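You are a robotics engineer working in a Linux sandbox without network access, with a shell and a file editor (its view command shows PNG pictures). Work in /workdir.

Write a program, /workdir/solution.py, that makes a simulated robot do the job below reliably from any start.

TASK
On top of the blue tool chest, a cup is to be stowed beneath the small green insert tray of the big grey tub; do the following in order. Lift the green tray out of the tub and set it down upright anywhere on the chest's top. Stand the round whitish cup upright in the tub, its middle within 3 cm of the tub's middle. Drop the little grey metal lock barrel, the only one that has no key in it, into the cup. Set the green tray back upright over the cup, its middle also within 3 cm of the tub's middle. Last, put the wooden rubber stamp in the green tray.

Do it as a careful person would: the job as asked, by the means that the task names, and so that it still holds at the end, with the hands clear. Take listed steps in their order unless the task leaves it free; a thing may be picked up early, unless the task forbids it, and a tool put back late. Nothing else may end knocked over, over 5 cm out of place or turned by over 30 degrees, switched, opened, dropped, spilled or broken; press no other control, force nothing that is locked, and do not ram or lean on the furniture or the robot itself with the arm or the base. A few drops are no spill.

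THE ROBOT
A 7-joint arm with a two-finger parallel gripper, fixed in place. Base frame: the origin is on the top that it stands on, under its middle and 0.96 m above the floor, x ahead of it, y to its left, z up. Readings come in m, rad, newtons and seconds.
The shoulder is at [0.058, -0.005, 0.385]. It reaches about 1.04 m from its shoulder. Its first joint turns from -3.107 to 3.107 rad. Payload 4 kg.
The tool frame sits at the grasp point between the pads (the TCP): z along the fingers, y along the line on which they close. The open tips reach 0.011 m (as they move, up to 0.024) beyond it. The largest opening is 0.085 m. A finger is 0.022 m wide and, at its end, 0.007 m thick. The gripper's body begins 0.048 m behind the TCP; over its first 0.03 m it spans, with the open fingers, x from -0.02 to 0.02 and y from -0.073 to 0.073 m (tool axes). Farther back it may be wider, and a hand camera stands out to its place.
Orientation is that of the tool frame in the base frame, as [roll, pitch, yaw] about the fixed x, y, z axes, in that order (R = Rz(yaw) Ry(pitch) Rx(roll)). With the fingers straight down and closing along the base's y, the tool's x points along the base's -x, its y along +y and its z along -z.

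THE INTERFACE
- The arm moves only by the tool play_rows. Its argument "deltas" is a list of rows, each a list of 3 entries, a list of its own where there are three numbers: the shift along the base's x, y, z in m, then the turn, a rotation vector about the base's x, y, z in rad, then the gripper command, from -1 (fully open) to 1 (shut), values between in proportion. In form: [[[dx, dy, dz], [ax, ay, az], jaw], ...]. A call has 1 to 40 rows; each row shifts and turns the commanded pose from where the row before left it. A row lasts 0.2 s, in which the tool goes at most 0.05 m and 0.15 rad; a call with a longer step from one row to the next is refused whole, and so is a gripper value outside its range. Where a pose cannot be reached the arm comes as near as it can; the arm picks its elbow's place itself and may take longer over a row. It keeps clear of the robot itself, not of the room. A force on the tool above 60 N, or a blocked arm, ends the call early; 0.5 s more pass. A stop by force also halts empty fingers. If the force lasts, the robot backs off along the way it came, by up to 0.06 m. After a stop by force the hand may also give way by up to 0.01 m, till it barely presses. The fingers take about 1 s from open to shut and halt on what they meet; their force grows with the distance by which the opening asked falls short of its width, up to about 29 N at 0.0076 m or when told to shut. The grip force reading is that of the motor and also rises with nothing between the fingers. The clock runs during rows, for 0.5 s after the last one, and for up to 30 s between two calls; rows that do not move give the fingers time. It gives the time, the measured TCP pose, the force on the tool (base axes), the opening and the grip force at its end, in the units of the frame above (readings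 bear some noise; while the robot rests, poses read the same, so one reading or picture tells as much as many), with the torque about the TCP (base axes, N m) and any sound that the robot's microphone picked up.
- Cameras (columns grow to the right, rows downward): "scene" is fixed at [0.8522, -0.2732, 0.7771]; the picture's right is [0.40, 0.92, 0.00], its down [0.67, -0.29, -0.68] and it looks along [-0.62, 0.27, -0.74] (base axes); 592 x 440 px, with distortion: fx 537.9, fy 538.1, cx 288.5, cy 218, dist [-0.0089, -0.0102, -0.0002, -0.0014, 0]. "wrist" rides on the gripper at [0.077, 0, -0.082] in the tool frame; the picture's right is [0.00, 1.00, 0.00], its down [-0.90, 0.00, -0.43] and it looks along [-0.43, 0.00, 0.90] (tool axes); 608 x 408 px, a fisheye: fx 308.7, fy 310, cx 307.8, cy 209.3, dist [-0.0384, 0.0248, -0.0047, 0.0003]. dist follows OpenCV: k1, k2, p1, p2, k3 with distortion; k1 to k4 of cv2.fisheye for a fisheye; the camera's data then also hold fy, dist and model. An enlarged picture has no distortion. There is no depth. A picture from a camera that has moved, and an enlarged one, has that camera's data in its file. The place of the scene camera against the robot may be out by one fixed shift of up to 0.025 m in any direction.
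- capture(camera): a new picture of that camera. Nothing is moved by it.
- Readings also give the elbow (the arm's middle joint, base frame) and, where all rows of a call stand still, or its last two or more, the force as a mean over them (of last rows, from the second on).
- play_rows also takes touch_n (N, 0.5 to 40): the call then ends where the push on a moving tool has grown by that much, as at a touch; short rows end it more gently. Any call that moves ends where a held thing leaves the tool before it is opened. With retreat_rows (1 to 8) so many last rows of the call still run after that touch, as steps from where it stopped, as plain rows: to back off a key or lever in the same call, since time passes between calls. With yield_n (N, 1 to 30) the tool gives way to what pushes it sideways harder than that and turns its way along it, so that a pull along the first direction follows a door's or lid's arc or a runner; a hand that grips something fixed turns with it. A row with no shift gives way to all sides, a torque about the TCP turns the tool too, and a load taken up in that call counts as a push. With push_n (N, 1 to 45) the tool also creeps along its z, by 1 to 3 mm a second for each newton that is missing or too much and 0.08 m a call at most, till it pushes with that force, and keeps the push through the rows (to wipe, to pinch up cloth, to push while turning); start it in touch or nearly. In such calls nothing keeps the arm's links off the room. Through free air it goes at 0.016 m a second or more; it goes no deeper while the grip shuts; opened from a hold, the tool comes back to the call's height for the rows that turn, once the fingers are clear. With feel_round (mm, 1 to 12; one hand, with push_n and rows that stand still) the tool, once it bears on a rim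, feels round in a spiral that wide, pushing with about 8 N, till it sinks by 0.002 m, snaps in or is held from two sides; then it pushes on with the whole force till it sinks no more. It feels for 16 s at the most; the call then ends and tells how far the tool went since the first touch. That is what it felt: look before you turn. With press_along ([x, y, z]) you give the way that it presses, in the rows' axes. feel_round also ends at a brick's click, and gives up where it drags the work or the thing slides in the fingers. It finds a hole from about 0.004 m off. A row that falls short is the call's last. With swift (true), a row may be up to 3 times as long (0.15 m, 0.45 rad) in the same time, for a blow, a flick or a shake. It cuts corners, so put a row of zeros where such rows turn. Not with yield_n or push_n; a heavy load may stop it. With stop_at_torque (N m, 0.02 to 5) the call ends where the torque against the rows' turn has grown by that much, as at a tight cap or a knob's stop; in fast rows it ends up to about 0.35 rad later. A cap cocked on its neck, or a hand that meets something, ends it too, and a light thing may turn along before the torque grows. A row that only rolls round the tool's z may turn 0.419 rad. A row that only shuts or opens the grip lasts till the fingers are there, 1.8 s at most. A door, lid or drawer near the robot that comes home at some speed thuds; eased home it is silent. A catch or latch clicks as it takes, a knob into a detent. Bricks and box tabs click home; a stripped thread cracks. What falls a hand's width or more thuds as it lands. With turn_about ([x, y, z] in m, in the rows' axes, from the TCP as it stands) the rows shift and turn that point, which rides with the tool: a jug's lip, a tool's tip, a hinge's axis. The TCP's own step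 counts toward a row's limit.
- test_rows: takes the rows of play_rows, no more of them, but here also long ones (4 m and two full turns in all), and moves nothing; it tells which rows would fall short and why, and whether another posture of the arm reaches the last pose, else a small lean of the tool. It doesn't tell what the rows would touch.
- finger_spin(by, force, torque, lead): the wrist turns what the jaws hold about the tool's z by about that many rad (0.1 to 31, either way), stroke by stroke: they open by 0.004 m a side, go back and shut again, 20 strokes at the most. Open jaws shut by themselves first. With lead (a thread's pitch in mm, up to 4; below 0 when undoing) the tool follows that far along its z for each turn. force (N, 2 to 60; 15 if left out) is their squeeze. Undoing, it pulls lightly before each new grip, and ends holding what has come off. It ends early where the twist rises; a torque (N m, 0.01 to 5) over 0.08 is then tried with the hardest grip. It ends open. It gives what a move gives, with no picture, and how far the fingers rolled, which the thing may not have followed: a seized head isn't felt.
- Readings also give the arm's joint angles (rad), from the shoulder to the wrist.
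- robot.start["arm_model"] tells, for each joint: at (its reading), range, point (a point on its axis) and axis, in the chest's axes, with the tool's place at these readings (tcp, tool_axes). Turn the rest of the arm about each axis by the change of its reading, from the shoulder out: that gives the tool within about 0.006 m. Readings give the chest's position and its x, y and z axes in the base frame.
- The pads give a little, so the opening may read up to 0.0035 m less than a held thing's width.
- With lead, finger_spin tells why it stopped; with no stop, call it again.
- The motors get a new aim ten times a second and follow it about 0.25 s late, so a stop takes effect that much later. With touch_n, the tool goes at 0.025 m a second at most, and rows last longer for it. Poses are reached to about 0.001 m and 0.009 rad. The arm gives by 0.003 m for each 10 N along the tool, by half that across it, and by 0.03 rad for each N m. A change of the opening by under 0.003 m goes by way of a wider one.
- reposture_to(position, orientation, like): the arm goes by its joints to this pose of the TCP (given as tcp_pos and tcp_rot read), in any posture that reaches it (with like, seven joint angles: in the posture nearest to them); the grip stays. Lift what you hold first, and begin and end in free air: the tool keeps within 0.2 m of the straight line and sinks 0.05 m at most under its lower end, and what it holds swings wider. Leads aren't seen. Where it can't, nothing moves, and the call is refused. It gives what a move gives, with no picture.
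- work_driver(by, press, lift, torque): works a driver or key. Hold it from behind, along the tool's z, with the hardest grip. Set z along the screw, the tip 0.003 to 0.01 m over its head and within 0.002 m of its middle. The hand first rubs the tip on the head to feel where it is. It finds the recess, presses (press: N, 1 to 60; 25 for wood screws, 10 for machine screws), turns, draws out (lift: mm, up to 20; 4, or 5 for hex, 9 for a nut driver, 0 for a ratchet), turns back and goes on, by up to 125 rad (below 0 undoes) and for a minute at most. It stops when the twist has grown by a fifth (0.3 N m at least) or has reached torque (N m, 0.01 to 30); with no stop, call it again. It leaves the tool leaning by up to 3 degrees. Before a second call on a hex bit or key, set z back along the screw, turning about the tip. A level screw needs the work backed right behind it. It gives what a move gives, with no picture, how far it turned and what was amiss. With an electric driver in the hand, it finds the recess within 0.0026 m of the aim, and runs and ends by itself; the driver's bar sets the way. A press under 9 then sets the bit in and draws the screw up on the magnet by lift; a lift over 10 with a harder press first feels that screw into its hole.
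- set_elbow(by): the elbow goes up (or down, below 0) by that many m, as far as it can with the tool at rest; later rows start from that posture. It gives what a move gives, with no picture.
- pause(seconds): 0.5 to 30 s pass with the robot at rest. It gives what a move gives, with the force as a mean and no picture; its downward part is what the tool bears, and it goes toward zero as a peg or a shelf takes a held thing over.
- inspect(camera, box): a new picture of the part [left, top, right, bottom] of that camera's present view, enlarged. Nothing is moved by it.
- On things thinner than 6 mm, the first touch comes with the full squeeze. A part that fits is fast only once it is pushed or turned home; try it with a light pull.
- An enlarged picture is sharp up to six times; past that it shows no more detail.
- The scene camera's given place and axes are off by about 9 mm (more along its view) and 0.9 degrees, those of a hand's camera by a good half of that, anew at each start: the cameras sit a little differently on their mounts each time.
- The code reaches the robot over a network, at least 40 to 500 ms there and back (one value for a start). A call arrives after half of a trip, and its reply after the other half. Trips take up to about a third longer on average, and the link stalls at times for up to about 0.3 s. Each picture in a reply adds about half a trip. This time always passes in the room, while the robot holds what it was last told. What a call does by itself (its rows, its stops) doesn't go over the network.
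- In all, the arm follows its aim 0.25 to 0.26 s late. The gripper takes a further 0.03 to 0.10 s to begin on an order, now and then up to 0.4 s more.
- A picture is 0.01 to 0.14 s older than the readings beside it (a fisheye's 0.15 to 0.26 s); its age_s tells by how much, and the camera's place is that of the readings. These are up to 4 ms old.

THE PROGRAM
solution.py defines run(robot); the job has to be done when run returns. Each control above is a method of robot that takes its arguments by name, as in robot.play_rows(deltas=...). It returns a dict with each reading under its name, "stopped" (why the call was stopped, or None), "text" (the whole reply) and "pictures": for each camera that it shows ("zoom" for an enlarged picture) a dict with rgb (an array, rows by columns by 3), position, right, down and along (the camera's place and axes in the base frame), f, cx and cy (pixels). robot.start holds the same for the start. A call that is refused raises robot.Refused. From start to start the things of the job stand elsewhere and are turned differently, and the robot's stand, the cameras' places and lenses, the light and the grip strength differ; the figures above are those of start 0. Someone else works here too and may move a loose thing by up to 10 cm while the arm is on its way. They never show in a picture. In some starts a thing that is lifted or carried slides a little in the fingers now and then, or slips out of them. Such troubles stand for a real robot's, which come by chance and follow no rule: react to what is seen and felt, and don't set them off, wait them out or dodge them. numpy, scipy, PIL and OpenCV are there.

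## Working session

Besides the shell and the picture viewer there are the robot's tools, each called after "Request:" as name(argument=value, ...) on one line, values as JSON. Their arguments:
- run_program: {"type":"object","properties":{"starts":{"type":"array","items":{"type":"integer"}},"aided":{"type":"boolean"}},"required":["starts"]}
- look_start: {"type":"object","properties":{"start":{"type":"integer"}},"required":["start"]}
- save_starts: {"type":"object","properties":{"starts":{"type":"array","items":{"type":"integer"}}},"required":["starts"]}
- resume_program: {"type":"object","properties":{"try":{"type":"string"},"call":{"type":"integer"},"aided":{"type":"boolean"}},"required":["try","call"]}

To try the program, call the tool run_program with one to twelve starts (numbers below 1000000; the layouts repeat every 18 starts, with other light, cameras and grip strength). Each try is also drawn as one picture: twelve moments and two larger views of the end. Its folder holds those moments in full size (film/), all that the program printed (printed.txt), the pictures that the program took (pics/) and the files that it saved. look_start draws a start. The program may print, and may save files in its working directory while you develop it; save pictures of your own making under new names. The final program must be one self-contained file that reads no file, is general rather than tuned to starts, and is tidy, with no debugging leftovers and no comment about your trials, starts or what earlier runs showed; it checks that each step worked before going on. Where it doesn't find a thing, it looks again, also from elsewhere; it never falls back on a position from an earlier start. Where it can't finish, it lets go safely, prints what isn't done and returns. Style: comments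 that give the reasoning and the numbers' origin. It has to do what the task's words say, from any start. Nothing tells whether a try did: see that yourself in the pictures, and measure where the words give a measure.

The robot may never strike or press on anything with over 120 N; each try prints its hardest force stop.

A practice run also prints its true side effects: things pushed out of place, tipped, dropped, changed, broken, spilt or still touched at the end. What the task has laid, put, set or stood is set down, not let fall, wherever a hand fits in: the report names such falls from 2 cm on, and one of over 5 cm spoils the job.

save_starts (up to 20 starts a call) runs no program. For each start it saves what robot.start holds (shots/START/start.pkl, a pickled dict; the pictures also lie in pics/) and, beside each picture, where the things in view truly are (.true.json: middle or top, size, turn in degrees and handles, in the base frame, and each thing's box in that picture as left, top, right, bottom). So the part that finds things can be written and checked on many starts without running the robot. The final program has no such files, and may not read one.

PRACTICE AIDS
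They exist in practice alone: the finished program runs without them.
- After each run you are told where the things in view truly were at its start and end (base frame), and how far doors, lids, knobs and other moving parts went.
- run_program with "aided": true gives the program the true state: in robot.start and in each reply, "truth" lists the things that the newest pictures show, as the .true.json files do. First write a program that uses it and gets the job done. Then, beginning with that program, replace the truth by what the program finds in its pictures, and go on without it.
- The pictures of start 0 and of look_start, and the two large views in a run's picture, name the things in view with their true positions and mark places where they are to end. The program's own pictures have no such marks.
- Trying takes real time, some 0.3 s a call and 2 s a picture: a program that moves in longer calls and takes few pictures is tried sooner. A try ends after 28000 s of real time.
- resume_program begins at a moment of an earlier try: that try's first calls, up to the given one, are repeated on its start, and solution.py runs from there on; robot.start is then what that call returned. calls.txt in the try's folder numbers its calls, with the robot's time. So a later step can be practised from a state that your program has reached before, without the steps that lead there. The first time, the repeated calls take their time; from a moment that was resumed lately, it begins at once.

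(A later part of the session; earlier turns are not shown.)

View /tmp/m.png

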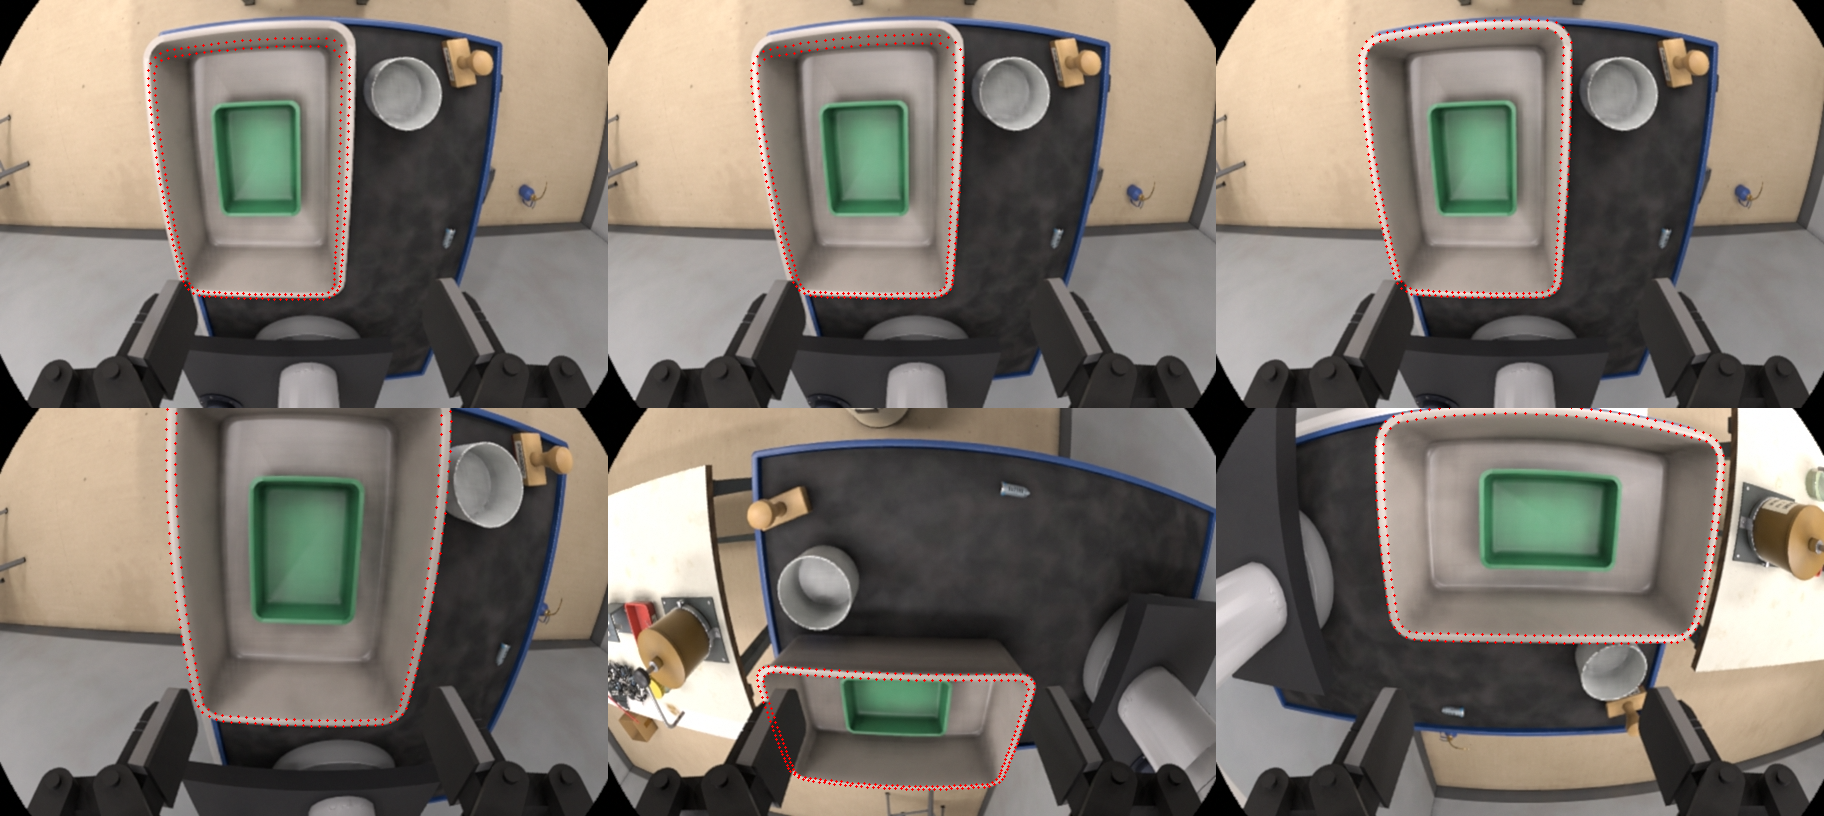

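```bash
cd /workdir && ls -la . src dev runs | head -120 && wc -l src/*.py && cat src/a_geometry.py
```

```text
.:
total 108
drwxr-xr-x  8 agent agent  4096 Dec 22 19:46 .
drwxr-xr-x 22 root  root   4096 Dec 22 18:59 ..
drwxr-xr-x  2 agent agent  4096 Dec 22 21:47 dev
drwxr-xr-x  2 agent agent  4096 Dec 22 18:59 pics
drwxr-xr-x 37 agent agent  4096 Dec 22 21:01 runs
drwxr-xr-x 20 agent agent  4096 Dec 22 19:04 shots
-rw-r--r--  1 agent agent 73816 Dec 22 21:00 solution.py
drwxr-xr-x  2 agent agent  4096 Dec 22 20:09 src
drwxr-xr-x  3 agent agent  4096 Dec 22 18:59 start0

dev:
total 188
drwxr-xr-x 2 agent agent  4096 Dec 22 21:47 .
drwxr-xr-x 8 agent agent  4096 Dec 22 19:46 ..
-rw-r--r-- 1 agent agent  5503 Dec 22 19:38 aided_v1.py
-rw-r--r-- 1 agent agent   314 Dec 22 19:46 build.py
-rw-r--r-- 1 agent agent  2006 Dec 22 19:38 cal0.py
-rw-r--r-- 1 agent agent  1757 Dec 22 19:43 col.py
-rw-r--r-- 1 agent agent  1449 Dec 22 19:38 geo.py
-rw-r--r-- 1 agent agent   997 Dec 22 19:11 grid.py
-rw-r--r-- 1 agent agent  3342 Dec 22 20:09 hook.py
-rw-r--r-- 1 agent agent   842 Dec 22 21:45 mc.py
-rw-r--r-- 1 agent agent   781 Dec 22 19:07 mont.py
-rw-r--r-- 1 agent agent  1279 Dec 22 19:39 mounts.pkl
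-rw-r--r-- 1 agent agent   523 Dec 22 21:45 moves.py
-rw-r--r-- 1 agent agent  7537 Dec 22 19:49 setups.pkl
-rw-r--r-- 1 agent agent  1030 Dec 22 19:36 slides.py
-rw-r--r-- 1 agent agent 70535 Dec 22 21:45 sol.py
-rw-r--r-- 1 agent agent  1053 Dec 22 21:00 summ.py
-rw-r--r-- 1 agent agent  1436 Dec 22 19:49 t1.py
-rw-r--r-- 1 agent agent   687 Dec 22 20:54 t10.py
-rw-r--r-- 1 agent agent   847 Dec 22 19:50 t2.py
-rw-r--r-- 1 agent agent  1437 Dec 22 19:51 t3.py
-rw-r--r-- 1 agent agent  1334 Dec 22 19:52 t4.py
-rw-r--r-- 1 agent agent  1182 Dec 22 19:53 t5.py
-rw-r--r-- 1 agent agent   444 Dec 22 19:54 t6.py
-rw-r--r-- 1 agent agent   905 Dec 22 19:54 t7.py
-rw-r--r-- 1 agent agent   717 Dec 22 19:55 t8.py
-rw-r--r-- 1 agent agent  1421 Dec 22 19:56 t9.py
-rw-r--r-- 1 agent agent   795 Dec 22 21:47 vw.py

runs:
total 148
drwxr-xr-x 37 agent agent 4096 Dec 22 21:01 .
drwxr-xr-x  8 agent agent 4096 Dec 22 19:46 ..
drwxr-xr-x  4 agent agent 4096 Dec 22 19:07 002_start0
drwxr-xr-x  4 agent agent 4096 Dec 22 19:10 003_start0
drwxr-xr-x  4 agent agent 4096 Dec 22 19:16 004_start0
drwxr-xr-x  4 agent agent 4096 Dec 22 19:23 005_start0
drwxr-xr-x  4 agent agent 4096 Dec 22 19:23 005_start1
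drwxr-xr-x  4 agent agent 4096 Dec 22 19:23 005_start3
drwxr-xr-x  4 agent agent 4096 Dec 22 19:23 005_start5
drwxr-xr-x  4 agent agent 4096 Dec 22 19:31 006_start1
drwxr-xr-x  4 agent agent 4096 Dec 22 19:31 006_start10
drwxr-xr-x  4 agent agent 4096 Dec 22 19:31 006_start11
drwxr-xr-x  4 agent agent 4096 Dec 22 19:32 006_start12
drwxr-xr-x  4 agent agent 4096 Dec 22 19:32 006_start13
drwxr-xr-x  4 agent agent 4096 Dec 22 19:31 006_start14
drwxr-xr-x  4 agent agent 4096 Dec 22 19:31 006_start2
drwxr-xr-x  4 agent agent 4096 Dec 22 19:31 006_start4
drwxr-xr-x  4 agent agent 4096 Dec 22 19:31 006_start6
drwxr-xr-x  4 agent agent 4096 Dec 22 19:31 006_start7
drwxr-xr-x  4 agent agent 4096 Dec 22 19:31 006_start8
drwxr-xr-x  4 agent agent 4096 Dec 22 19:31 006_start9
drwxr-xr-x  4 agent agent 4096 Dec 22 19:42 007_start5
drwxr-xr-x  4 agent agent 4096 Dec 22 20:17 008_start0
drwxr-xr-x  4 agent agent 4096 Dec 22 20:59 009_start0
drwxr-xr-x  4 agent agent 4096 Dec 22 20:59 009_start1
drwxr-xr-x  4 agent agent 4096 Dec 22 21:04 010_start10
drwxr-xr-x  4 agent agent 4096 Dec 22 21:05 010_start11
drwxr-xr-x  4 agent agent 4096 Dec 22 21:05 010_start12
drwxr-xr-x  4 agent agent 4096 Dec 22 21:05 010_start13
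drwxr-xr-x  4 agent agent 4096 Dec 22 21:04 010_start2
drwxr-xr-x  4 agent agent 4096 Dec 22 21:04 010_start3
drwxr-xr-x  4 agent agent 4096 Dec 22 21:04 010_start4
drwxr-xr-x  4 agent agent 4096 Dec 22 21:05 010_start5
drwxr-xr-x  4 agent agent 4096 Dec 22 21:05 010_start6
drwxr-xr-x  4 agent agent 4096 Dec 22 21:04 010_start7
drwxr-xr-x  4 agent agent 4096 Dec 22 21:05 010_start8
drwxr-xr-x  4 agent agent 4096 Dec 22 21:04 010_start9

src:
total 84
drwxr-xr-x 2 agent agent  4096 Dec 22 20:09 .
drwxr-xr-x 8 agent agent  4096 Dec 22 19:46 ..
-rw-r--r-- 1 agent agent 10321 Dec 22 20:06 a_geometry.py
-rw-r--r-- 1 agent agent 22976 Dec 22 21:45 b_seeing.py
-rw-r--r-- 1 agent agent  3090 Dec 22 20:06 c_barrel.py
-rw-r--r-- 1 agent agent 10779 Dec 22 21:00 d_planning.py
-rw-r--r-- 1 agent agent  2977 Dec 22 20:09 e_arm.py
-rw-r--r-- 1 agent agent 20392 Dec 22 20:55 f_job.py
  233 src/a_geometry.py
  408 src/b_seeing.py
   56 src/c_barrel.py
  199 src/d_planning.py
   71 src/e_arm.py
  397 src/f_job.py
 1364 total
"""Stow a cup, with the lock barrel in it, under the green tray of the grey tub; the stamp goes on top.

The hand camera does all the seeing. It is first calibrated against the tub's rim; then the
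outlines of the things are fitted to colour masks, on the chest and again in the hand. Each round
looks at the whole top, takes the first step that does not hold yet, and does it with a grip that
has been checked for room against all that was seen. A thing that was moved or has slipped out is
thus simply the next round's work.

Lengths are in m and angles in rad. A pose is a 4 x 4 matrix in the base frame, whose z = 0 is the
chest's top; a thing's own frame sits at the middle of its bounding box, with z up when it stands.
"""
import heapq
import itertools
from collections import Counter, namedtuple

import cv2
import numpy as np
from scipy.spatial import cKDTree
from scipy.spatial.transform import Rotation

X, Y, Z = np.eye(3)


# ---------------------------------------------------------------- geometry

def turn(vector):
    return Rotation.from_rotvec(vector).as_matrix()


def turn_vector(matrix):
    return Rotation.from_matrix(matrix).as_rotvec()


def pose(place=(0, 0, 0), axes=np.eye(3)):
    matrix = np.eye(4)
    matrix[:3, :3], matrix[:3, 3] = axes, place
    return matrix


def level(place, yaw=0.0):
    return pose(place, turn(yaw * Z))


def shifted(at, by):
    return pose(at[:3, 3] + by, at[:3, :3])


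def apply(at, points):
    return points @ at[:3, :3].T + at[:3, 3]


def within(at, points):
    """The points in the frame of that pose."""
    return (points - at[:3, 3]) @ at[:3, :3]


def wrap(angle, period=2 * np.pi):
    return (angle + period / 2) % period - period / 2


def yaw_of(at):
    return np.arctan2(at[1, 0], at[0, 0])


def tilt_of(at):
    return np.arccos(np.clip(at[2, 2], -1, 1))


def gap_xy(first, second):
    return np.linalg.norm(first[:2, 3] - second[:2, 3])


def ring(z, half_x, half_y, corner, step=0.003):
    """Evenly spaced points round a rectangle with round corners (a circle if all three are equal)."""
    angle = (np.arange(32) // 8 * 7 + np.arange(32) % 8) * np.pi / 14
    points = np.c_[np.repeat([1, -1, -1, 1], 8) * (half_x - corner) + corner * np.cos(angle),
                   np.repeat([1, 1, -1, -1], 8) * (half_y - corner) + corner * np.sin(angle),
                   np.full(32, z)]
    return along_loop(points, step)


def along_loop(points, step):
    loop = np.vstack([points, points[:1]])
    length = np.r_[0, np.cumsum(np.linalg.norm(np.diff(loop, axis=0), axis=1))]
    at = np.linspace(0, length[-1], max(12, int(length[-1] / step)), endpoint=False)
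    return np.stack([np.interp(at, length, column) for column in loop.T], axis=1)


def outside_by(points, half_x, half_y, corner):
    """Signed distance in x and y from a rectangle with round corners; below 0 inside."""
    beyond = np.abs(points[..., :2]) - [half_x - corner, half_y - corner]
    return np.linalg.norm(np.maximum(beyond, 0), axis=-1) + np.minimum(beyond.max(axis=-1), 0) - corner


def skin(profile, step):
    """Points on the surface that joins the rings (z, half x, half y, corner radius) of a profile."""
    rings = [ring(*profile[0], step)]
    for lower, upper in zip(np.array(profile), np.array(profile[1:])):
        count = int(np.ceil(np.linalg.norm((upper - lower)[:3]) / step))
        rings += [ring(*(lower + (upper - lower) * k / count), step) for k in range(1, count + 1)]
    return np.vstack(rings)


def lathe(*rows):
    return [(z, radius, radius, radius) for z, radius in rows]


class Shape:
    """A thing as convex parts (for its outline in a picture) and as a skin of points (for room).

    Profiles count z from the thing's foot; `lining` goes on from the last ring, down the inside.
    """

    def __init__(self, height, parts, lining=()):
        foot = height / 2 * Z
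        self.height = height
        self.hulls = [np.vstack([ring(*row, 0.004) for row in part]) - foot for part in parts]
        self.corners = np.vstack(self.hulls)
        self.radius = np.linalg.norm(self.corners, axis=1).max()
        # 4 mm is finer than the 7 mm of a finger tip, so no finger fits between the points unnoticed.
        self.skin = np.vstack([skin(part, 0.004) for part in parts[:-1]]
                              + [skin(parts[-1] + list(lining), 0.004)]) - foot

    def lowest(self, at):
        return apply(at, self.corners)[:, 2].min()

    def highest(self, at):
        return apply(at, self.corners)[:, 2].max()


# The things' sizes, measured in enlarged side views. Tub and tray have a lip and flared walls.
TUB_RIM, TUB_MOUTH = (0.154, 0.104, 0.025), (0.146, 0.096, 0.0177)
TUB_HEIGHT, FLOOR = 0.1, 0.004  # tub, tray and cup all have a floor 4 mm thick
CUP_RADIUS = 0.0405
TUB = Shape(TUB_HEIGHT, [[(0, 0.142, 0.092, 0.015), (0.094, 0.15, 0.1, 0.021), (0.095, *TUB_RIM), (0.1, *TUB_RIM)]],
            [(0.1, *TUB_MOUTH), (FLOOR, 0.138, 0.088, 0.01), (FLOOR, 0.052, 0.002, 0.002)])
SHAPES = {
    "tray": Shape(0.035, [[(0, 0.063, 0.043, 0.007), (0.004, 0.0665, 0.0465, 0.009),
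                           (0.031, 0.072, 0.052, 0.012), (0.035, 0.072, 0.052, 0.012)]],
                  [(0.035, 0.067, 0.047, 0.008), (FLOOR, 0.063, 0.043, 0.005), (FLOOR, 0.022, 0.002, 0.002)]),
    "cup": Shape(0.06, [lathe((0, 0.036), (0.01, CUP_RADIUS), (0.06, CUP_RADIUS))],
                 lathe((0.06, 0.037), (FLOOR, 0.036), (FLOOR, 0.002))),
    "stamp": Shape(0.078, [[(0, 0.03, 0.015, 0.001), (0.005, 0.031, 0.016, 0.002), (0.021, 0.031, 0.016, 0.002),
                            (0.022, 0.016, 0.002, 0.002)],
                           lathe((0.022, 0.0085), (0.034, 0.007)), lathe((0.034, 0.007), (0.049, 0.0085)),
                           lathe((0.049, 0.0085), (0.063, 0.015), (0.071, 0.0135), (0.076, 0.008), (0.078, 0.002))]),
    "barrel": Shape(0.033, [lathe((0, 0.003), (0.003, 0.007), (0.033, 0.007))]),
}
BARREL_RADIUS = 0.007
# The chest's top inside its blue lip, and that lip's width and height.
CHEST_HALF, LIP_WIDTH, LIP_HEIGHT = (0.328, 0.218), 0.01, 0.012
LIP = skin([(0.002, *CHEST_HALF, 0.001), (LIP_HEIGHT, *CHEST_HALF, 0.001),
            (LIP_HEIGHT, CHEST_HALF[0] + LIP_WIDTH, CHEST_HALF[1] + LIP_WIDTH, 0.001)], 0.005)
# The robot's own stand, fixed in the base frame: round foot, mounting plate, the arm's column, a post.
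STAND_PARTS = [skin(lathe((0, 0.11), (0.03, 0.11), (0.07, 0.09)), 0.008),
               skin([(0.07, 0.105, 0.17, 0.001), (0.1, 0.105, 0.17, 0.001), (0.1, 0.04, 0.1, 0.001)], 0.008)
               + [0.015, 0.04, 0],
               skin(lathe((0.1, 0.05), (0.44, 0.06)), 0.012) + [0.06, 0, 0],
               skin(lathe((0.1, 0.035), (0.44, 0.035)), 0.012) + [-0.04, 0.17, 0]]
# The level floors on which a thing can lie: height over the holder's middle, outline, and the holder's mouth.
FLOORS = {"chest": (0, (*CHEST_HALF, 0.001), None),
          "tub": (FLOOR - TUB_HEIGHT / 2, (0.138, 0.088, 0.01), (TUB_HEIGHT / 2, *TUB_MOUTH)),
          "tray": (FLOOR - 0.0175, (0.063, 0.043, 0.005), (0.0175, 0.067, 0.047, 0.008)),
          "cup": (FLOOR - 0.03, (0.036,) * 3, (0.03, 0.037, 0.037, 0.037))}


def stands(at):
    return at is not None and tilt_of(at) < 0.08


def lies_over(place, holder, places, margin=0.005):
    """Whether a place is above that holder's floor."""
    return holder in places and outside_by(within(places[holder], place), *FLOORS[holder][1]) < margin


# ---------------------------------------------------------------- the hand

FULL_OPENING = 0.085


def tip_reach(opening):
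    """How far the tips stand beyond the TCP: they swing on links 57 mm long, 24 mm out when shut."""
    return 0.024 - 0.057 + np.sqrt(0.057 ** 2 - (opening / 2 - 0.006) ** 2)


def hand_boxes(opening):
    """The hand as boxes [low corner, high corner] in the tool frame, measured in side views.

    The first four are the two finger tips (pad and backing), the rest stays off the things.
    """
    half, tip = opening / 2, tip_reach(opening)
    knuckle = 0.065 + 0.008 * min(1, opening / 0.06)
    ankle = half + 0.033
    sided = [(0.011, half, half + 0.0075, tip - 0.0375, tip),
             (0.008, half + 0.002, half + 0.0135, tip - 0.042, tip - 0.006),
             (0.0195, half + 0.001, ankle, tip - 0.056, tip - 0.04),
             (0.0195, half * 0.7, (2 * ankle + knuckle) / 3, tip - 0.066, tip - 0.056),
             (0.0195, half * 0.4, (ankle + 2 * knuckle) / 3, tip - 0.078, tip - 0.066)]
    boxes = [[(-x, min(side * inner, side * outer), back), (x, max(side * inner, side * outer), front)]
             for x, inner, outer, back, front in sided for side in (1, -1)]
    boxes += [[(-0.02, -knuckle, -0.1), (0.02, knuckle, tip - 0.078)],
              [(-0.02, -0.025, -0.1), (0.02, 0.025, -0.048)],  # palm
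              [(-0.038, -0.038, -0.15), (0.038, 0.038, -0.1)],  # coupling
              [(-0.057, -0.022, -0.126), (-0.03, 0.022, -0.085)],  # connector box
              [(0.038, -0.015, -0.13), (0.1, 0.015, -0.085)],  # hand camera
              [(-0.047, -0.047, -0.33), (0.082, 0.047, -0.138)]]  # wrist with its sensor head
    return np.array(boxes)


def box_corners(boxes):
    picks = np.array(list(itertools.product((0, 1), repeat=3)))
    return boxes[:, picks, np.arange(3)]


def hand_skin(opening):
    """Points through the hand, at most 25 mm apart."""
    return np.vstack([list(itertools.product(*(np.linspace(a, b, 2 + int((b - a) / 0.025)) for a, b in zip(*box))))
                      for box in hand_boxes(opening)])


def room_for_hand(tool, opening, points):
    """How far the hand passes beside the nearest of the points as it comes along its fingers to that pose.

    Ahead, the tips need only 1 mm, since they go down to floors whose height is known; the rest needs 4.
    """
    boxes = hand_boxes(opening)
    fronts = boxes[:, 1, 2] + np.where(np.arange(len(boxes)) < 4, 0.001, 0.004)
    if apply(tool, box_corners(boxes))[..., 2].min() < 0.001:
        return -1.0
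    local = within(tool, points)
    local = local[(np.abs(local[:, :2]).max(axis=1) < 0.13) & (local[:, 2] < fronts.max()) & (local[:, 2] > -0.45)]
    beside = np.maximum(boxes[:, None, 0, :2] - local[:, :2], local[:, :2] - boxes[:, None, 1, :2]).max(axis=2)
    return beside[local[:, 2] < fronts[:, None]].min(initial=0.03)
```

```bash
cd /workdir && cat src/b_seeing.py
```

```text
# ---------------------------------------------------------------- pictures

def sample(image, pixels):
    pixels = np.atleast_2d(pixels.astype(np.float32))
    grid = pixels[None] if pixels.ndim == 2 else pixels
    values = cv2.remap(image, grid[..., 0], grid[..., 1], cv2.INTER_LINEAR)
    return values[0] if pixels.ndim == 2 else values


def grown(mask, by):
    return cv2.dilate(mask.astype(np.uint8), cv2.getStructuringElement(cv2.MORPH_ELLIPSE, (2 * by + 1,) * 2)) > 0


def loop_normals(pixels):
    """Outward unit normals of a closed curve in a picture."""
    tangent = np.roll(pixels, -1, axis=0) - np.roll(pixels, 1, axis=0)
    normal = tangent[:, ::-1] * [1, -1] / (np.linalg.norm(tangent, axis=1, keepdims=True) + 1e-9)
    return normal if np.sum(normal * (pixels - pixels.mean(axis=0))) > 0 else -normal


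class View:
    """One picture of the hand camera, with the tool's pose and opening at that moment."""

    def __init__(self, picture, tool, opening, mount):
        self.picture, self.tool, self.opening = picture, tool, opening
        self.rgb = cv2.GaussianBlur(picture["rgb"].astype(np.float32), (0, 0), 0.7)
        self.brightness = np.log(self.rgb.mean(axis=2) + 4)
        self.remount(mount)

    def remount(self, mount):
        """Correct the camera's given pose by a shift and a turn (six numbers) in its own axes."""
        u, _, vt = np.linalg.svd(np.c_[self.picture["right"], self.picture["down"], self.picture["along"]])
        self.place = np.asarray(self.picture["position"]) + u @ vt @ mount[:3]
        self.axes = u @ vt @ turn(mount[3:])

    def project(self, points):
        lens, local = self.picture, (points - self.place) @ self.axes
        off_axis = np.hypot(local[..., 0], local[..., 1]) + 1e-12
        angle = np.minimum(np.arctan2(off_axis, local[..., 2]), 1.6)
        k1, k2, k3, k4 = lens["dist"][:4]
        square = angle ** 2
        scale = angle * (1 + square * (k1 + square * (k2 + square * (k3 + square * k4)))) / off_axis
        return np.stack([lens["cx"] + lens["f"] * scale * local[..., 0],
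                         lens["cy"] + lens["fy"] * scale * local[..., 1]], axis=-1)

    def rays(self, pixels):
        lens = self.picture
        flat = cv2.fisheye.undistortPoints(
            np.asarray(pixels, float).reshape(-1, 1, 2),
            np.array([[lens["f"], 0, lens["cx"]], [0, lens["fy"], lens["cy"]], [0, 0, 1]]),
            np.asarray(lens["dist"][:4], float)).reshape(-1, 2)
        rays = np.c_[flat, np.ones(len(flat))] @ self.axes.T
        return rays / np.linalg.norm(rays, axis=1, keepdims=True)

    def on_plane(self, pixels, z):
        rays = self.rays(pixels)
        return self.place + rays * ((z - self.place[2]) / np.minimum(rays[:, 2], -1e-3))[:, None]

    def slopes(self, points, normals):
        """How many pixels each point's image goes along its normal for a metre along x, y and z."""
        here = self.project(points)
        return np.stack([((self.project(points + 1e-4 * axis) - here) * normals).sum(axis=1) / 1e-4
                         for axis in (X, Y, Z)], axis=1)

    def hull_loop(self, points, step=0.002):
        """The points of a convex body that form its outline from here, in order."""
        rays = points - self.place
        rays /= np.linalg.norm(rays, axis=1, keepdims=True)
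        ahead = rays.mean(axis=0) / np.linalg.norm(rays.mean(axis=0))
        side = np.cross(ahead, self.axes[:, 1] + 0.01 * self.axes[:, 0])
        flat = rays @ np.c_[side, np.cross(ahead, side)] / np.maximum(rays @ ahead, 0.05)[:, None]
        order = cv2.convexHull((flat * 1000).astype(np.float32), returnPoints=False)[:, 0]
        return along_loop(points[order], step)

    def filled(self, loops):
        mask = np.zeros(self.brightness.shape, np.uint8)
        for loop in loops:
            cv2.fillPoly(mask, [np.round(self.project(loop) * 8).astype(np.int32)], 1, shift=3)
        return mask > 0

    def covered_by(self, bodies):
        return self.filled([self.hull_loop(body, 0.005) for body in bodies])

    def find_clear_part(self):
        """The pixels that show the room: not the black corners, the picture's border or the fingers."""
        rows, columns = np.indices(self.brightness.shape)
        self.clear = np.hypot(columns - self.picture["cx"], rows - self.picture["cy"]) < self.picture["f"]
        self.clear[[0, 1, -2, -1]] = self.clear[:, [0, 1, -2, -1]] = False
        fingers = apply(self.tool, box_corners(hand_boxes(self.opening)[:12]))
        self.clear &= ~grown(self.covered_by(fingers), 4)

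    def sees(self, pixels):
        return sample(self.clear.astype(np.float32), pixels) > 0.99

    def top_map(self, image, z, xs, ys):
        """The image as it would lie on the plane at height z: one row for each y, one column for each x."""
        pixels = self.project(np.stack([*np.meshgrid(xs, ys), np.full((len(ys), len(xs)), z)], axis=-1))
        return sample(image.astype(np.float32), pixels), self.sees(pixels)

    def find_hues(self, grey):
        """Hues as logarithms of colour ratios against the tub's grey, which takes out light and cast."""
        red, green, blue = np.moveaxis(np.log((self.rgb + 4) / (grey + 4)), 2, 0)
        self.warmth, self.greenness = red - blue, green - (red + blue) / 2

    def sort_pixels(self, tub, chest):
        """Make a mask for each coloured thing. Each limit lies about halfway between two surfaces:

        greenness is 0.3 on the tray and under 0.08 on all else; warmth is 0.4 on the stamp's wood, 0.17
        on the room's floor, -0.06 to 0.03 in the tub, -0.13 on the cup and under -0.5 on the blue lip.
        The cup has the mat's hue, but is at least half as bright again.
        """
        self.tub = tub
        self.on_tub = self.covered_by([apply(tub, TUB.corners)])
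        stand = grown(self.covered_by([part[::7] for part in STAND_PARTS[:2]]), 4)
        top = self.filled([apply(chest, ring(0, *CHEST_HALF, 0.001, 0.01))])
        self.on_mat = top & ~self.on_tub & ~stand & self.clear
        self.on_top = self.on_mat | (self.on_tub & self.clear)
        green = self.greenness > 0.13
        mat = self.brightness[self.on_mat & ~green]
        self.mat_brightness = np.percentile(mat, 40) if mat.size > 2000 else np.median(self.brightness) - 0.8
        wood = (self.warmth > 0.28) & (self.brightness > self.mat_brightness)
        white = ((self.warmth < np.where(self.on_tub, -0.095, -0.06)) & (self.warmth > -0.3) & ~grown(green, 1)
                 & (self.brightness > self.mat_brightness + 0.4) & self.on_top)
        self.masks = {name: cv2.morphologyEx((mask & self.clear).astype(np.uint8), cv2.MORPH_OPEN, np.ones((3, 3)))
                      for name, mask in (("tray", green), ("stamp", wood), ("cup", white))}
        # The cup's rim shows as a thin line that is brighter than both its sides.
        self.ridges = cv2.morphologyEx(self.brightness, cv2.MORPH_TOPHAT, np.ones((7, 7)))

    def hidden_by_tub(self, points):
        local, eye = within(self.tub, points), within(self.tub, self.place)
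        rim = TUB_HEIGHT / 2
        to_rim = (eye - local) * ((rim - local[:, 2]) / np.maximum(eye[2] - local[:, 2], 1e-3))[:, None]
        inside = outside_by(local, *TUB_MOUTH) < 0
        behind_wall = outside_by(local + to_rim, *TUB_MOUTH) > -0.002
        behind_tub = np.min([outside_by(local + k * to_rim, *TUB_RIM) for k in (0.3, 0.6, 1)], axis=0) < 0.002
        return (local[:, 2] < rim) & np.where(inside, behind_wall, behind_tub)


# ---------------------------------------------------------------- tub, chest and the camera's mount

MAP_STEP = 0.0025
MAP_X, MAP_Y = np.arange(-0.3, 0.9, MAP_STEP), np.arange(-0.6, 0.6, MAP_STEP)  # all that is in easy reach
TUB_SEEN = 0.7  # the rim's true place has 0.85 or more of its edge points met


def best_match(layers, points, weights_at, yaws):
    """Slide and turn a pattern of points over top maps; gives the level pose where it scores highest."""
    half = int(np.linalg.norm(points[:, :2], axis=1).max() / MAP_STEP) + 2
    best = (-np.inf, None)
    for yaw in yaws:
        cells = np.round(points @ turn(yaw * Z).T / MAP_STEP).astype(int) + half
        score = 0
        for layer, weights in zip(layers, weights_at(yaw)):
            pattern = np.zeros((2 * half + 1,) * 2, np.float32)
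            np.add.at(pattern, (cells[:, 1], cells[:, 0]), weights)
            score = score + cv2.filter2D(layer, -1, pattern, borderType=cv2.BORDER_CONSTANT)
        row, column = np.unravel_index(score.argmax(), score.shape)
        if score[row, column] > best[0]:
            best = (score[row, column], level((MAP_X[column], MAP_Y[row], 0), yaw))
    return best[1]


def search_tub(views):
    """The rough pose of the tub: where edges run the right way all round a rim of its size and height."""
    layers = np.zeros((2, len(MAP_Y), len(MAP_X)), np.float32)
    for view in views:
        image, seen = view.top_map(view.brightness, TUB_HEIGHT, MAP_X, MAP_Y)
        slope = cv2.Sobel(image, -1, 1, 0) + 1j * cv2.Sobel(image, -1, 0, 1)
        # Doubling the angle makes an edge count alike whichever of its sides is the bright one.
        edge = slope ** 2 / (np.abs(slope) ** 2 + 0.2 ** 2) * ~grown(~seen, 2)
        layers += [cv2.GaussianBlur(part.astype(np.float32), (0, 0), 1.2) for part in (edge.real, edge.imag)]
    rim = ring(0, *np.mean([TUB_RIM, TUB_MOUTH], axis=0))
    facing = np.arctan2(*loop_normals(rim[:, :2]).T[::-1])
    found = best_match(layers, rim, lambda yaw: (np.cos(2 * (facing + yaw)), np.sin(2 * (facing + yaw))),
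                       np.radians(np.arange(-90, 90, 3)))
    return shifted(found, TUB_HEIGHT / 2 * Z)


def fit_tub(views, tub, mount, calibrate):
    """Fit the rim's two edges to the pictures. Gives the tub, the mount and the share of edge points met.

    With `calibrate` the camera's mount is fitted as well. Views at different turns of the hand tell
    the two apart, since an error of the mount turns with the hand while the tub stays.
    """
    edges = [(ring(TUB_HEIGHT / 2, *TUB_RIM, 0.005), -1), (ring(TUB_HEIGHT / 2, *TUB_MOUTH, 0.005), 1)]
    # The mount is off by some 5 mm and half a degree; the tub's x, y and yaw are free.
    stiffness = 1 / np.array([0.005] * 3 + [0.009] * 3 + [1] * 3) * ([1] * 9 if calibrate else [1e6] * 6 + [1] * 3)
    for reach in (12, 10, 7, 5, 3, 3, 3):
        steps = np.arange(-reach, reach + 0.1, 0.5)
        slopes, misses, looked_at = [np.zeros((0, 9))], [np.zeros(0)], 0
        for view, (edge, sign) in itertools.product(views, edges):
            points = apply(tub, edge)
            pixels = view.project(points)
            normals = loop_normals(pixels)
            lines = pixels[:, None] + steps[:, None] * normals[:, None]
            # The rim faces the light, so it is brighter than what lies on either side of it.
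            rise = sign * np.gradient(sample(view.brightness, lines), 0.5, axis=1)
            peak = rise.argmax(axis=1)
            seen = view.sees(lines).all(axis=1)
            met = seen & (rise.max(axis=1) > 0.025) & (peak > 0) & (peak < len(steps) - 1)
            looked_at += seen.sum()
            slope = view.slopes(points, normals)[met]
            slopes.append(np.c_[-slope @ view.axes, -np.cross(points[met] - view.place, slope) @ view.axes,
                                slope[:, :2], np.cross(points[met] - tub[:3, 3], slope)[:, 2]])
            misses.append(steps[peak[met]])
        slope, miss = np.vstack(slopes), np.concatenate(misses)
        weight = 1 / (1 + (miss / (reach / 4)) ** 2)
        change = np.linalg.solve(slope.T @ (slope * weight[:, None]) + np.diag(stiffness ** 2),
                                 slope.T @ (miss * weight) - calibrate * stiffness ** 2 * np.r_[mount, 0, 0, 0])
        mount = mount + change[:6]
        tub = level(tub[:3, 3] + [*change[6:8], 0], yaw_of(tub) + change[8])
        for view in views:
            view.remount(mount)
    return tub, mount, np.sum(np.abs(miss) < 1.1) / max(looked_at, 100)


def calibrate_on_tub(views):
    """Find the tub and the camera's mount together; gives what fit_tub gives.

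    The mount is most uncertain along the view, which makes the rim look too big or too small and can
    hook the fit on a wrong edge. So it starts from several such guesses, and the best fit counts.
    """
    fits = []
    for along in (0, 0.01, -0.01, 0.02, -0.02):
        mount = np.r_[along * Z, 0, 0, 0]
        for view in views:
            view.remount(mount)
        fits.append(fit_tub(views, search_tub(views), mount, calibrate=True))
        if fits[-1][2] > 0.9:
            break
    best = max(fits, key=lambda fit: fit[2])
    for view in views:
        view.remount(best[1])
        view.find_clear_part()
    return best


def tub_grey(views, tub):
    """The colour of the tub's inner walls, high up where nothing stands before them."""
    wall = apply(tub, np.vstack([ring(z, 0.143, 0.093, 0.015) for z in (0.025, 0.035)]))
    colours = []
    for view in views:
        pixels = view.project(wall)
        colours.append(sample(view.rgb, pixels)[view.sees(pixels)])
    return np.median(np.vstack(colours), axis=0)


def search_chest(views):
    """The chest's top, from its blue lip."""
    blue = sum(np.prod(view.top_map(view.warmth < -0.45, LIP_HEIGHT, MAP_X, MAP_Y), axis=0) for view in views)
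    lip = ring(0, CHEST_HALF[0] + LIP_WIDTH / 2, CHEST_HALF[1] + LIP_WIDTH / 2, 0.001)
    layers = [cv2.GaussianBlur(blue.astype(np.float32), (0, 0), 1.5)]
    rough = best_match(layers, lip, lambda yaw: [1], np.radians(np.arange(-90, 90, 3)))
    return best_match(layers, lip, lambda yaw: [1], yaw_of(rough) + np.radians(np.arange(-2, 2.1, 0.5)))


# ---------------------------------------------------------------- tray, cup and stamp

# How far a fit may plausibly move from its first guess: x, y, z and the turns about them.
RESTING = np.array([0.1, 0.1, 1e-5, 1e-5, 1e-5, 1])
FREE = np.array([0.1, 0.1, 0.1, 1, 1, 1])
CUP_RIM = ring(0.03, *[CUP_RADIUS - 0.0003] * 3, 0.003)
# A right pose scores 0.8 to 1 from afar, and a bit less from close by, where the fingers shade the thing.
SURE_FIT, FAIR_FIT = 0.8, 0.55
# First guesses for a thing that has fallen: on its side or, for the tray, leaning or turned over.
TUMBLES = {"cup": [1.57 * X], "stamp": [1.42 * X, 1.3 * Y], "tray": [0.5 * X, 0.5 * Y, 1.2 * X, 1.2 * Y, np.pi * X]}
HIDDEN_BY = {"tray": ("cup", "stamp"), "cup": ("tray", "stamp"), "stamp": ()}


class Sighting:
    """What one view shows of one thing near a place: its mask there and the mask's true border."""

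    def __init__(self, view, name, near, radius):
        self.view, self.name, self.shape = view, name, SHAPES[name]
        ball = near + radius * np.vstack([ring(z, *[np.sqrt(1 - z * z)] * 3, 0.5) for z in (-0.9, -0.5, 0, 0.5, 0.9)])
        ball[:, 2] = np.minimum(ball[:, 2], view.place[2] - 0.02)
        count, labels, stats, _ = cv2.connectedComponentsWithStats(view.masks[name] * view.covered_by([ball]))
        areas = stats[1:, cv2.CC_STAT_AREA]
        self.mask = np.isin(labels, 1 + np.flatnonzero(areas > max(60, 0.15 * areas.max(initial=0)))).astype(np.uint8)
        loops, _ = cv2.findContours(self.mask, cv2.RETR_EXTERNAL, cv2.CHAIN_APPROX_NONE)
        cv2.drawContours(self.mask, loops, -1, 1, -1)
        # Where the mask ends at a finger, at the tub's rim or at another thing, it may just be hidden.
        self.unknown = grown(~(view.on_top if name == "cup" else view.clear), 2)
        for other in HIDDEN_BY[name]:
            self.unknown |= grown(cv2.morphologyEx(view.masks[other], cv2.MORPH_OPEN, np.ones((5, 5))), 2) & (self.mask == 0)
        border = np.vstack([loop[:, 0] for loop in loops] + [np.zeros((0, 2), int)])
        border = border[~grown(self.unknown, 2)[border[:, 1], border[:, 0]]]
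        if len(border) and near[2] < TUB_HEIGHT:
            at_rim = outside_by(within(view.tub, view.on_plane(border, TUB_HEIGHT)), *TUB_RIM)
            border = border[(at_rim > 0.004) | (at_rim < -0.011)]
        self.border = border[::max(1, len(border) // 120)].astype(float)

    def outline(self, at):
        """Points on the thing's outline at that pose, their pixels and the outward normals there."""
        loops = [self.view.hull_loop(apply(at, hull)) for hull in self.shape.hulls]
        images = [self.view.project(loop) for loop in loops]
        normals = [loop_normals(image) for image in images]
        free = [np.all([((image[:, None] - images[k][::3]) * normals[k][::3]).sum(axis=2).max(axis=1) > -0.5
                        for k in range(len(images)) if k != part] + [np.ones(len(image), bool)], axis=0)
                for part, image in enumerate(images)]
        return [np.vstack(parts)[np.concatenate(free)] for parts in (loops, images, normals)]

    def misses(self, at, reach):
        """Model points, their normals in the picture, and by how many pixels the picture lies off them."""
        points, pixels, normals = self.outline(at)
        distance, nearest = cKDTree(pixels).query(self.border)
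        # Border pixels lie half a pixel inside the true edge.
        miss = ((self.border - pixels[nearest]) * normals[nearest]).sum(axis=1) + 0.5
        miss = np.where(distance > np.abs(miss) + 4, np.sign(miss) * distance, miss)
        # Shade takes bites out of the cup's mask, so a border well inside its outline says nothing.
        telling = (miss > -reach) | (self.name != "cup")
        points, normals, miss = points[nearest[telling]], normals[nearest[telling]], miss[telling]
        if self.name == "cup" and within(at, self.view.place)[2] > 0.04:
            rim = apply(at, CUP_RIM)
            pixels = self.view.project(rim)
            across, steps = loop_normals(pixels), np.arange(-reach, reach + 0.1, 0.5)
            lines = pixels[:, None] + steps[:, None] * across[:, None]
            ridge = sample(self.view.ridges, lines)
            seen = self.view.sees(lines).all(axis=1) & ~self.view.hidden_by_tub(rim)
            off = np.where(ridge.max(axis=1) > 0.05, steps[ridge.argmax(axis=1)], np.inf)
            points, normals = np.vstack([points, rim[seen]]), np.vstack([normals, across[seen]])
            miss = np.r_[miss, off[seen]]
        return points, normals, miss

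    def support(self, at):
        """Of the thing's surface points that should show, how many fall on its mask, and how many are there."""
        points = apply(at, self.shape.skin[::7])
        pixels = self.view.project(points)
        shown = (sample((~self.unknown).astype(np.float32), pixels) > 0.99) & ~self.view.hidden_by_tub(points)
        return np.sum(sample(grown(self.mask, 2).astype(np.float32), pixels)[shown] > 0.5), shown.sum()


def fit_thing(sightings, guess, spread):
    """Draw the thing's outline onto the masks' borders. Gives its pose and a quality from 0 to 1."""
    at, stiffness = guess, np.diag(spread ** -2.0)
    for reach in (24, 16, 12, 8, 6, 4, 3, 3):  # in pixels: from a wide catch down to the edge's own blur
        normal = stiffness + np.diag([1e3] * 3 + [10] * 3) * reach  # damping, for what a view leaves open
        pull = -stiffness @ np.r_[at[:3, 3] - guess[:3, 3], turn_vector(at[:3, :3] @ guess[:3, :3].T)]
        for sighting in sightings:
            points, normals, miss = sighting.misses(at, reach)
            slope = sighting.view.slopes(points, normals)
            slope = np.c_[slope, np.cross(points - at[:3, 3], slope)]
            weight = 1 / (1 + (miss / (reach / 3)) ** 2)
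            normal += slope.T @ (slope * weight[:, None])
            pull += slope.T @ (np.where(weight > 0, miss, 0) * weight)
        change = np.linalg.solve(normal, pull)
        at = pose(at[:3, 3] + change[:3], turn(change[3:]) @ at[:3, :3])
    return at, fit_quality(sightings, at)


def fit_quality(sightings, at):
    miss = np.concatenate([sighting.misses(at, 4)[2] for sighting in sightings])
    on_mask, shown = np.sum([sighting.support(at) for sighting in sightings], axis=0)
    if len(miss) < 25 or shown < 10:
        return 0.0
    return np.mean(1 / (1 + (miss / 3.5) ** 4)) * on_mask / shown


def refit_thing(name, views, guess):
    """Follow a thing that may have been slid or turned a little on what it rests on."""
    radius = SHAPES[name].radius + 0.02
    return fit_thing([Sighting(view, name, guess[:3, 3], radius) for view in views], guess, RESTING)


def supports(name, place, places):
    """The heights of the level surfaces on which that thing could be standing there."""
    heights = [FLOOR if lies_over(place, "tub", places) else 0]
    if name == "tray" and stands(places.get("cup")) and np.hypot(*(place - places["cup"][:3, 3])[:2]) < 0.06:
        heights.append(SHAPES["cup"].highest(places["cup"]))
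    if name != "tray" and stands(places.get("tray")) and lies_over(place, "tray", places):
        heights.append(SHAPES["tray"].lowest(places["tray"]) + FLOOR)
    return heights


def likely_places(name, views, places):
    """Where the thing's middle would be if one of the larger patches of its colour were it."""
    found = []
    for view in views:
        _, _, stats, middles = cv2.connectedComponentsWithStats(view.masks[name])
        patches = [middles[k] for k in 1 + np.argsort(-stats[1:, cv2.CC_STAT_AREA]) if stats[k, cv2.CC_STAT_AREA] > 250]
        for pixel in [p for p in patches if lies_over(view.on_plane(p, 0.05)[0], "chest", places, 0.03)][:2]:
            for height in supports(name, view.on_plane(pixel, 0.05)[0], places):
                place = view.on_plane(pixel, height + SHAPES[name].height / 2)[0]
                if all(np.linalg.norm(place - other) > 0.015 for other in found):
                    found.append(place)
    return found


def search_thing(name, views, places):
    """Find a thing anywhere on the top, standing or tumbled. Gives its pose and the fit's quality."""
    shape, yaws = SHAPES[name], np.arange(8) * np.pi / 4
    spots = [(place, [Sighting(view, name, place, shape.radius + 0.03) for view in views])
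             for place in likely_places(name, views, places)]
    standing = [fit_thing(sightings, level(place, yaw), RESTING)
                for place, sightings in spots for yaw in yaws[:1 if name == "cup" else 4]]
    best = max(standing, key=lambda fit: fit[1], default=(None, 0.0))
    if best[1] > SURE_FIT:
        return refit_thing(name, views, best[0])
    tumbled = [fit_thing(sightings, pose(place, turn(yaw * Z) @ turn(tilt)), FREE)
               for place, sightings in spots[:3] for yaw in yaws for tilt in TUMBLES[name]]
    # A tumbled pose has three more freedoms to fit with, so it must be clearly better to count.
    possible = [(at, quality - 0.05) for at, quality in tumbled if -0.012 < shape.lowest(at) < TUB_HEIGHT + 0.01]
    at, quality = max(possible + [best], key=lambda fit: fit[1])
    if at is not None:
        at = shifted(at, max(0, supports(name, at[:3, 3], places)[0] - shape.lowest(at)) * Z)
    return at, quality
```

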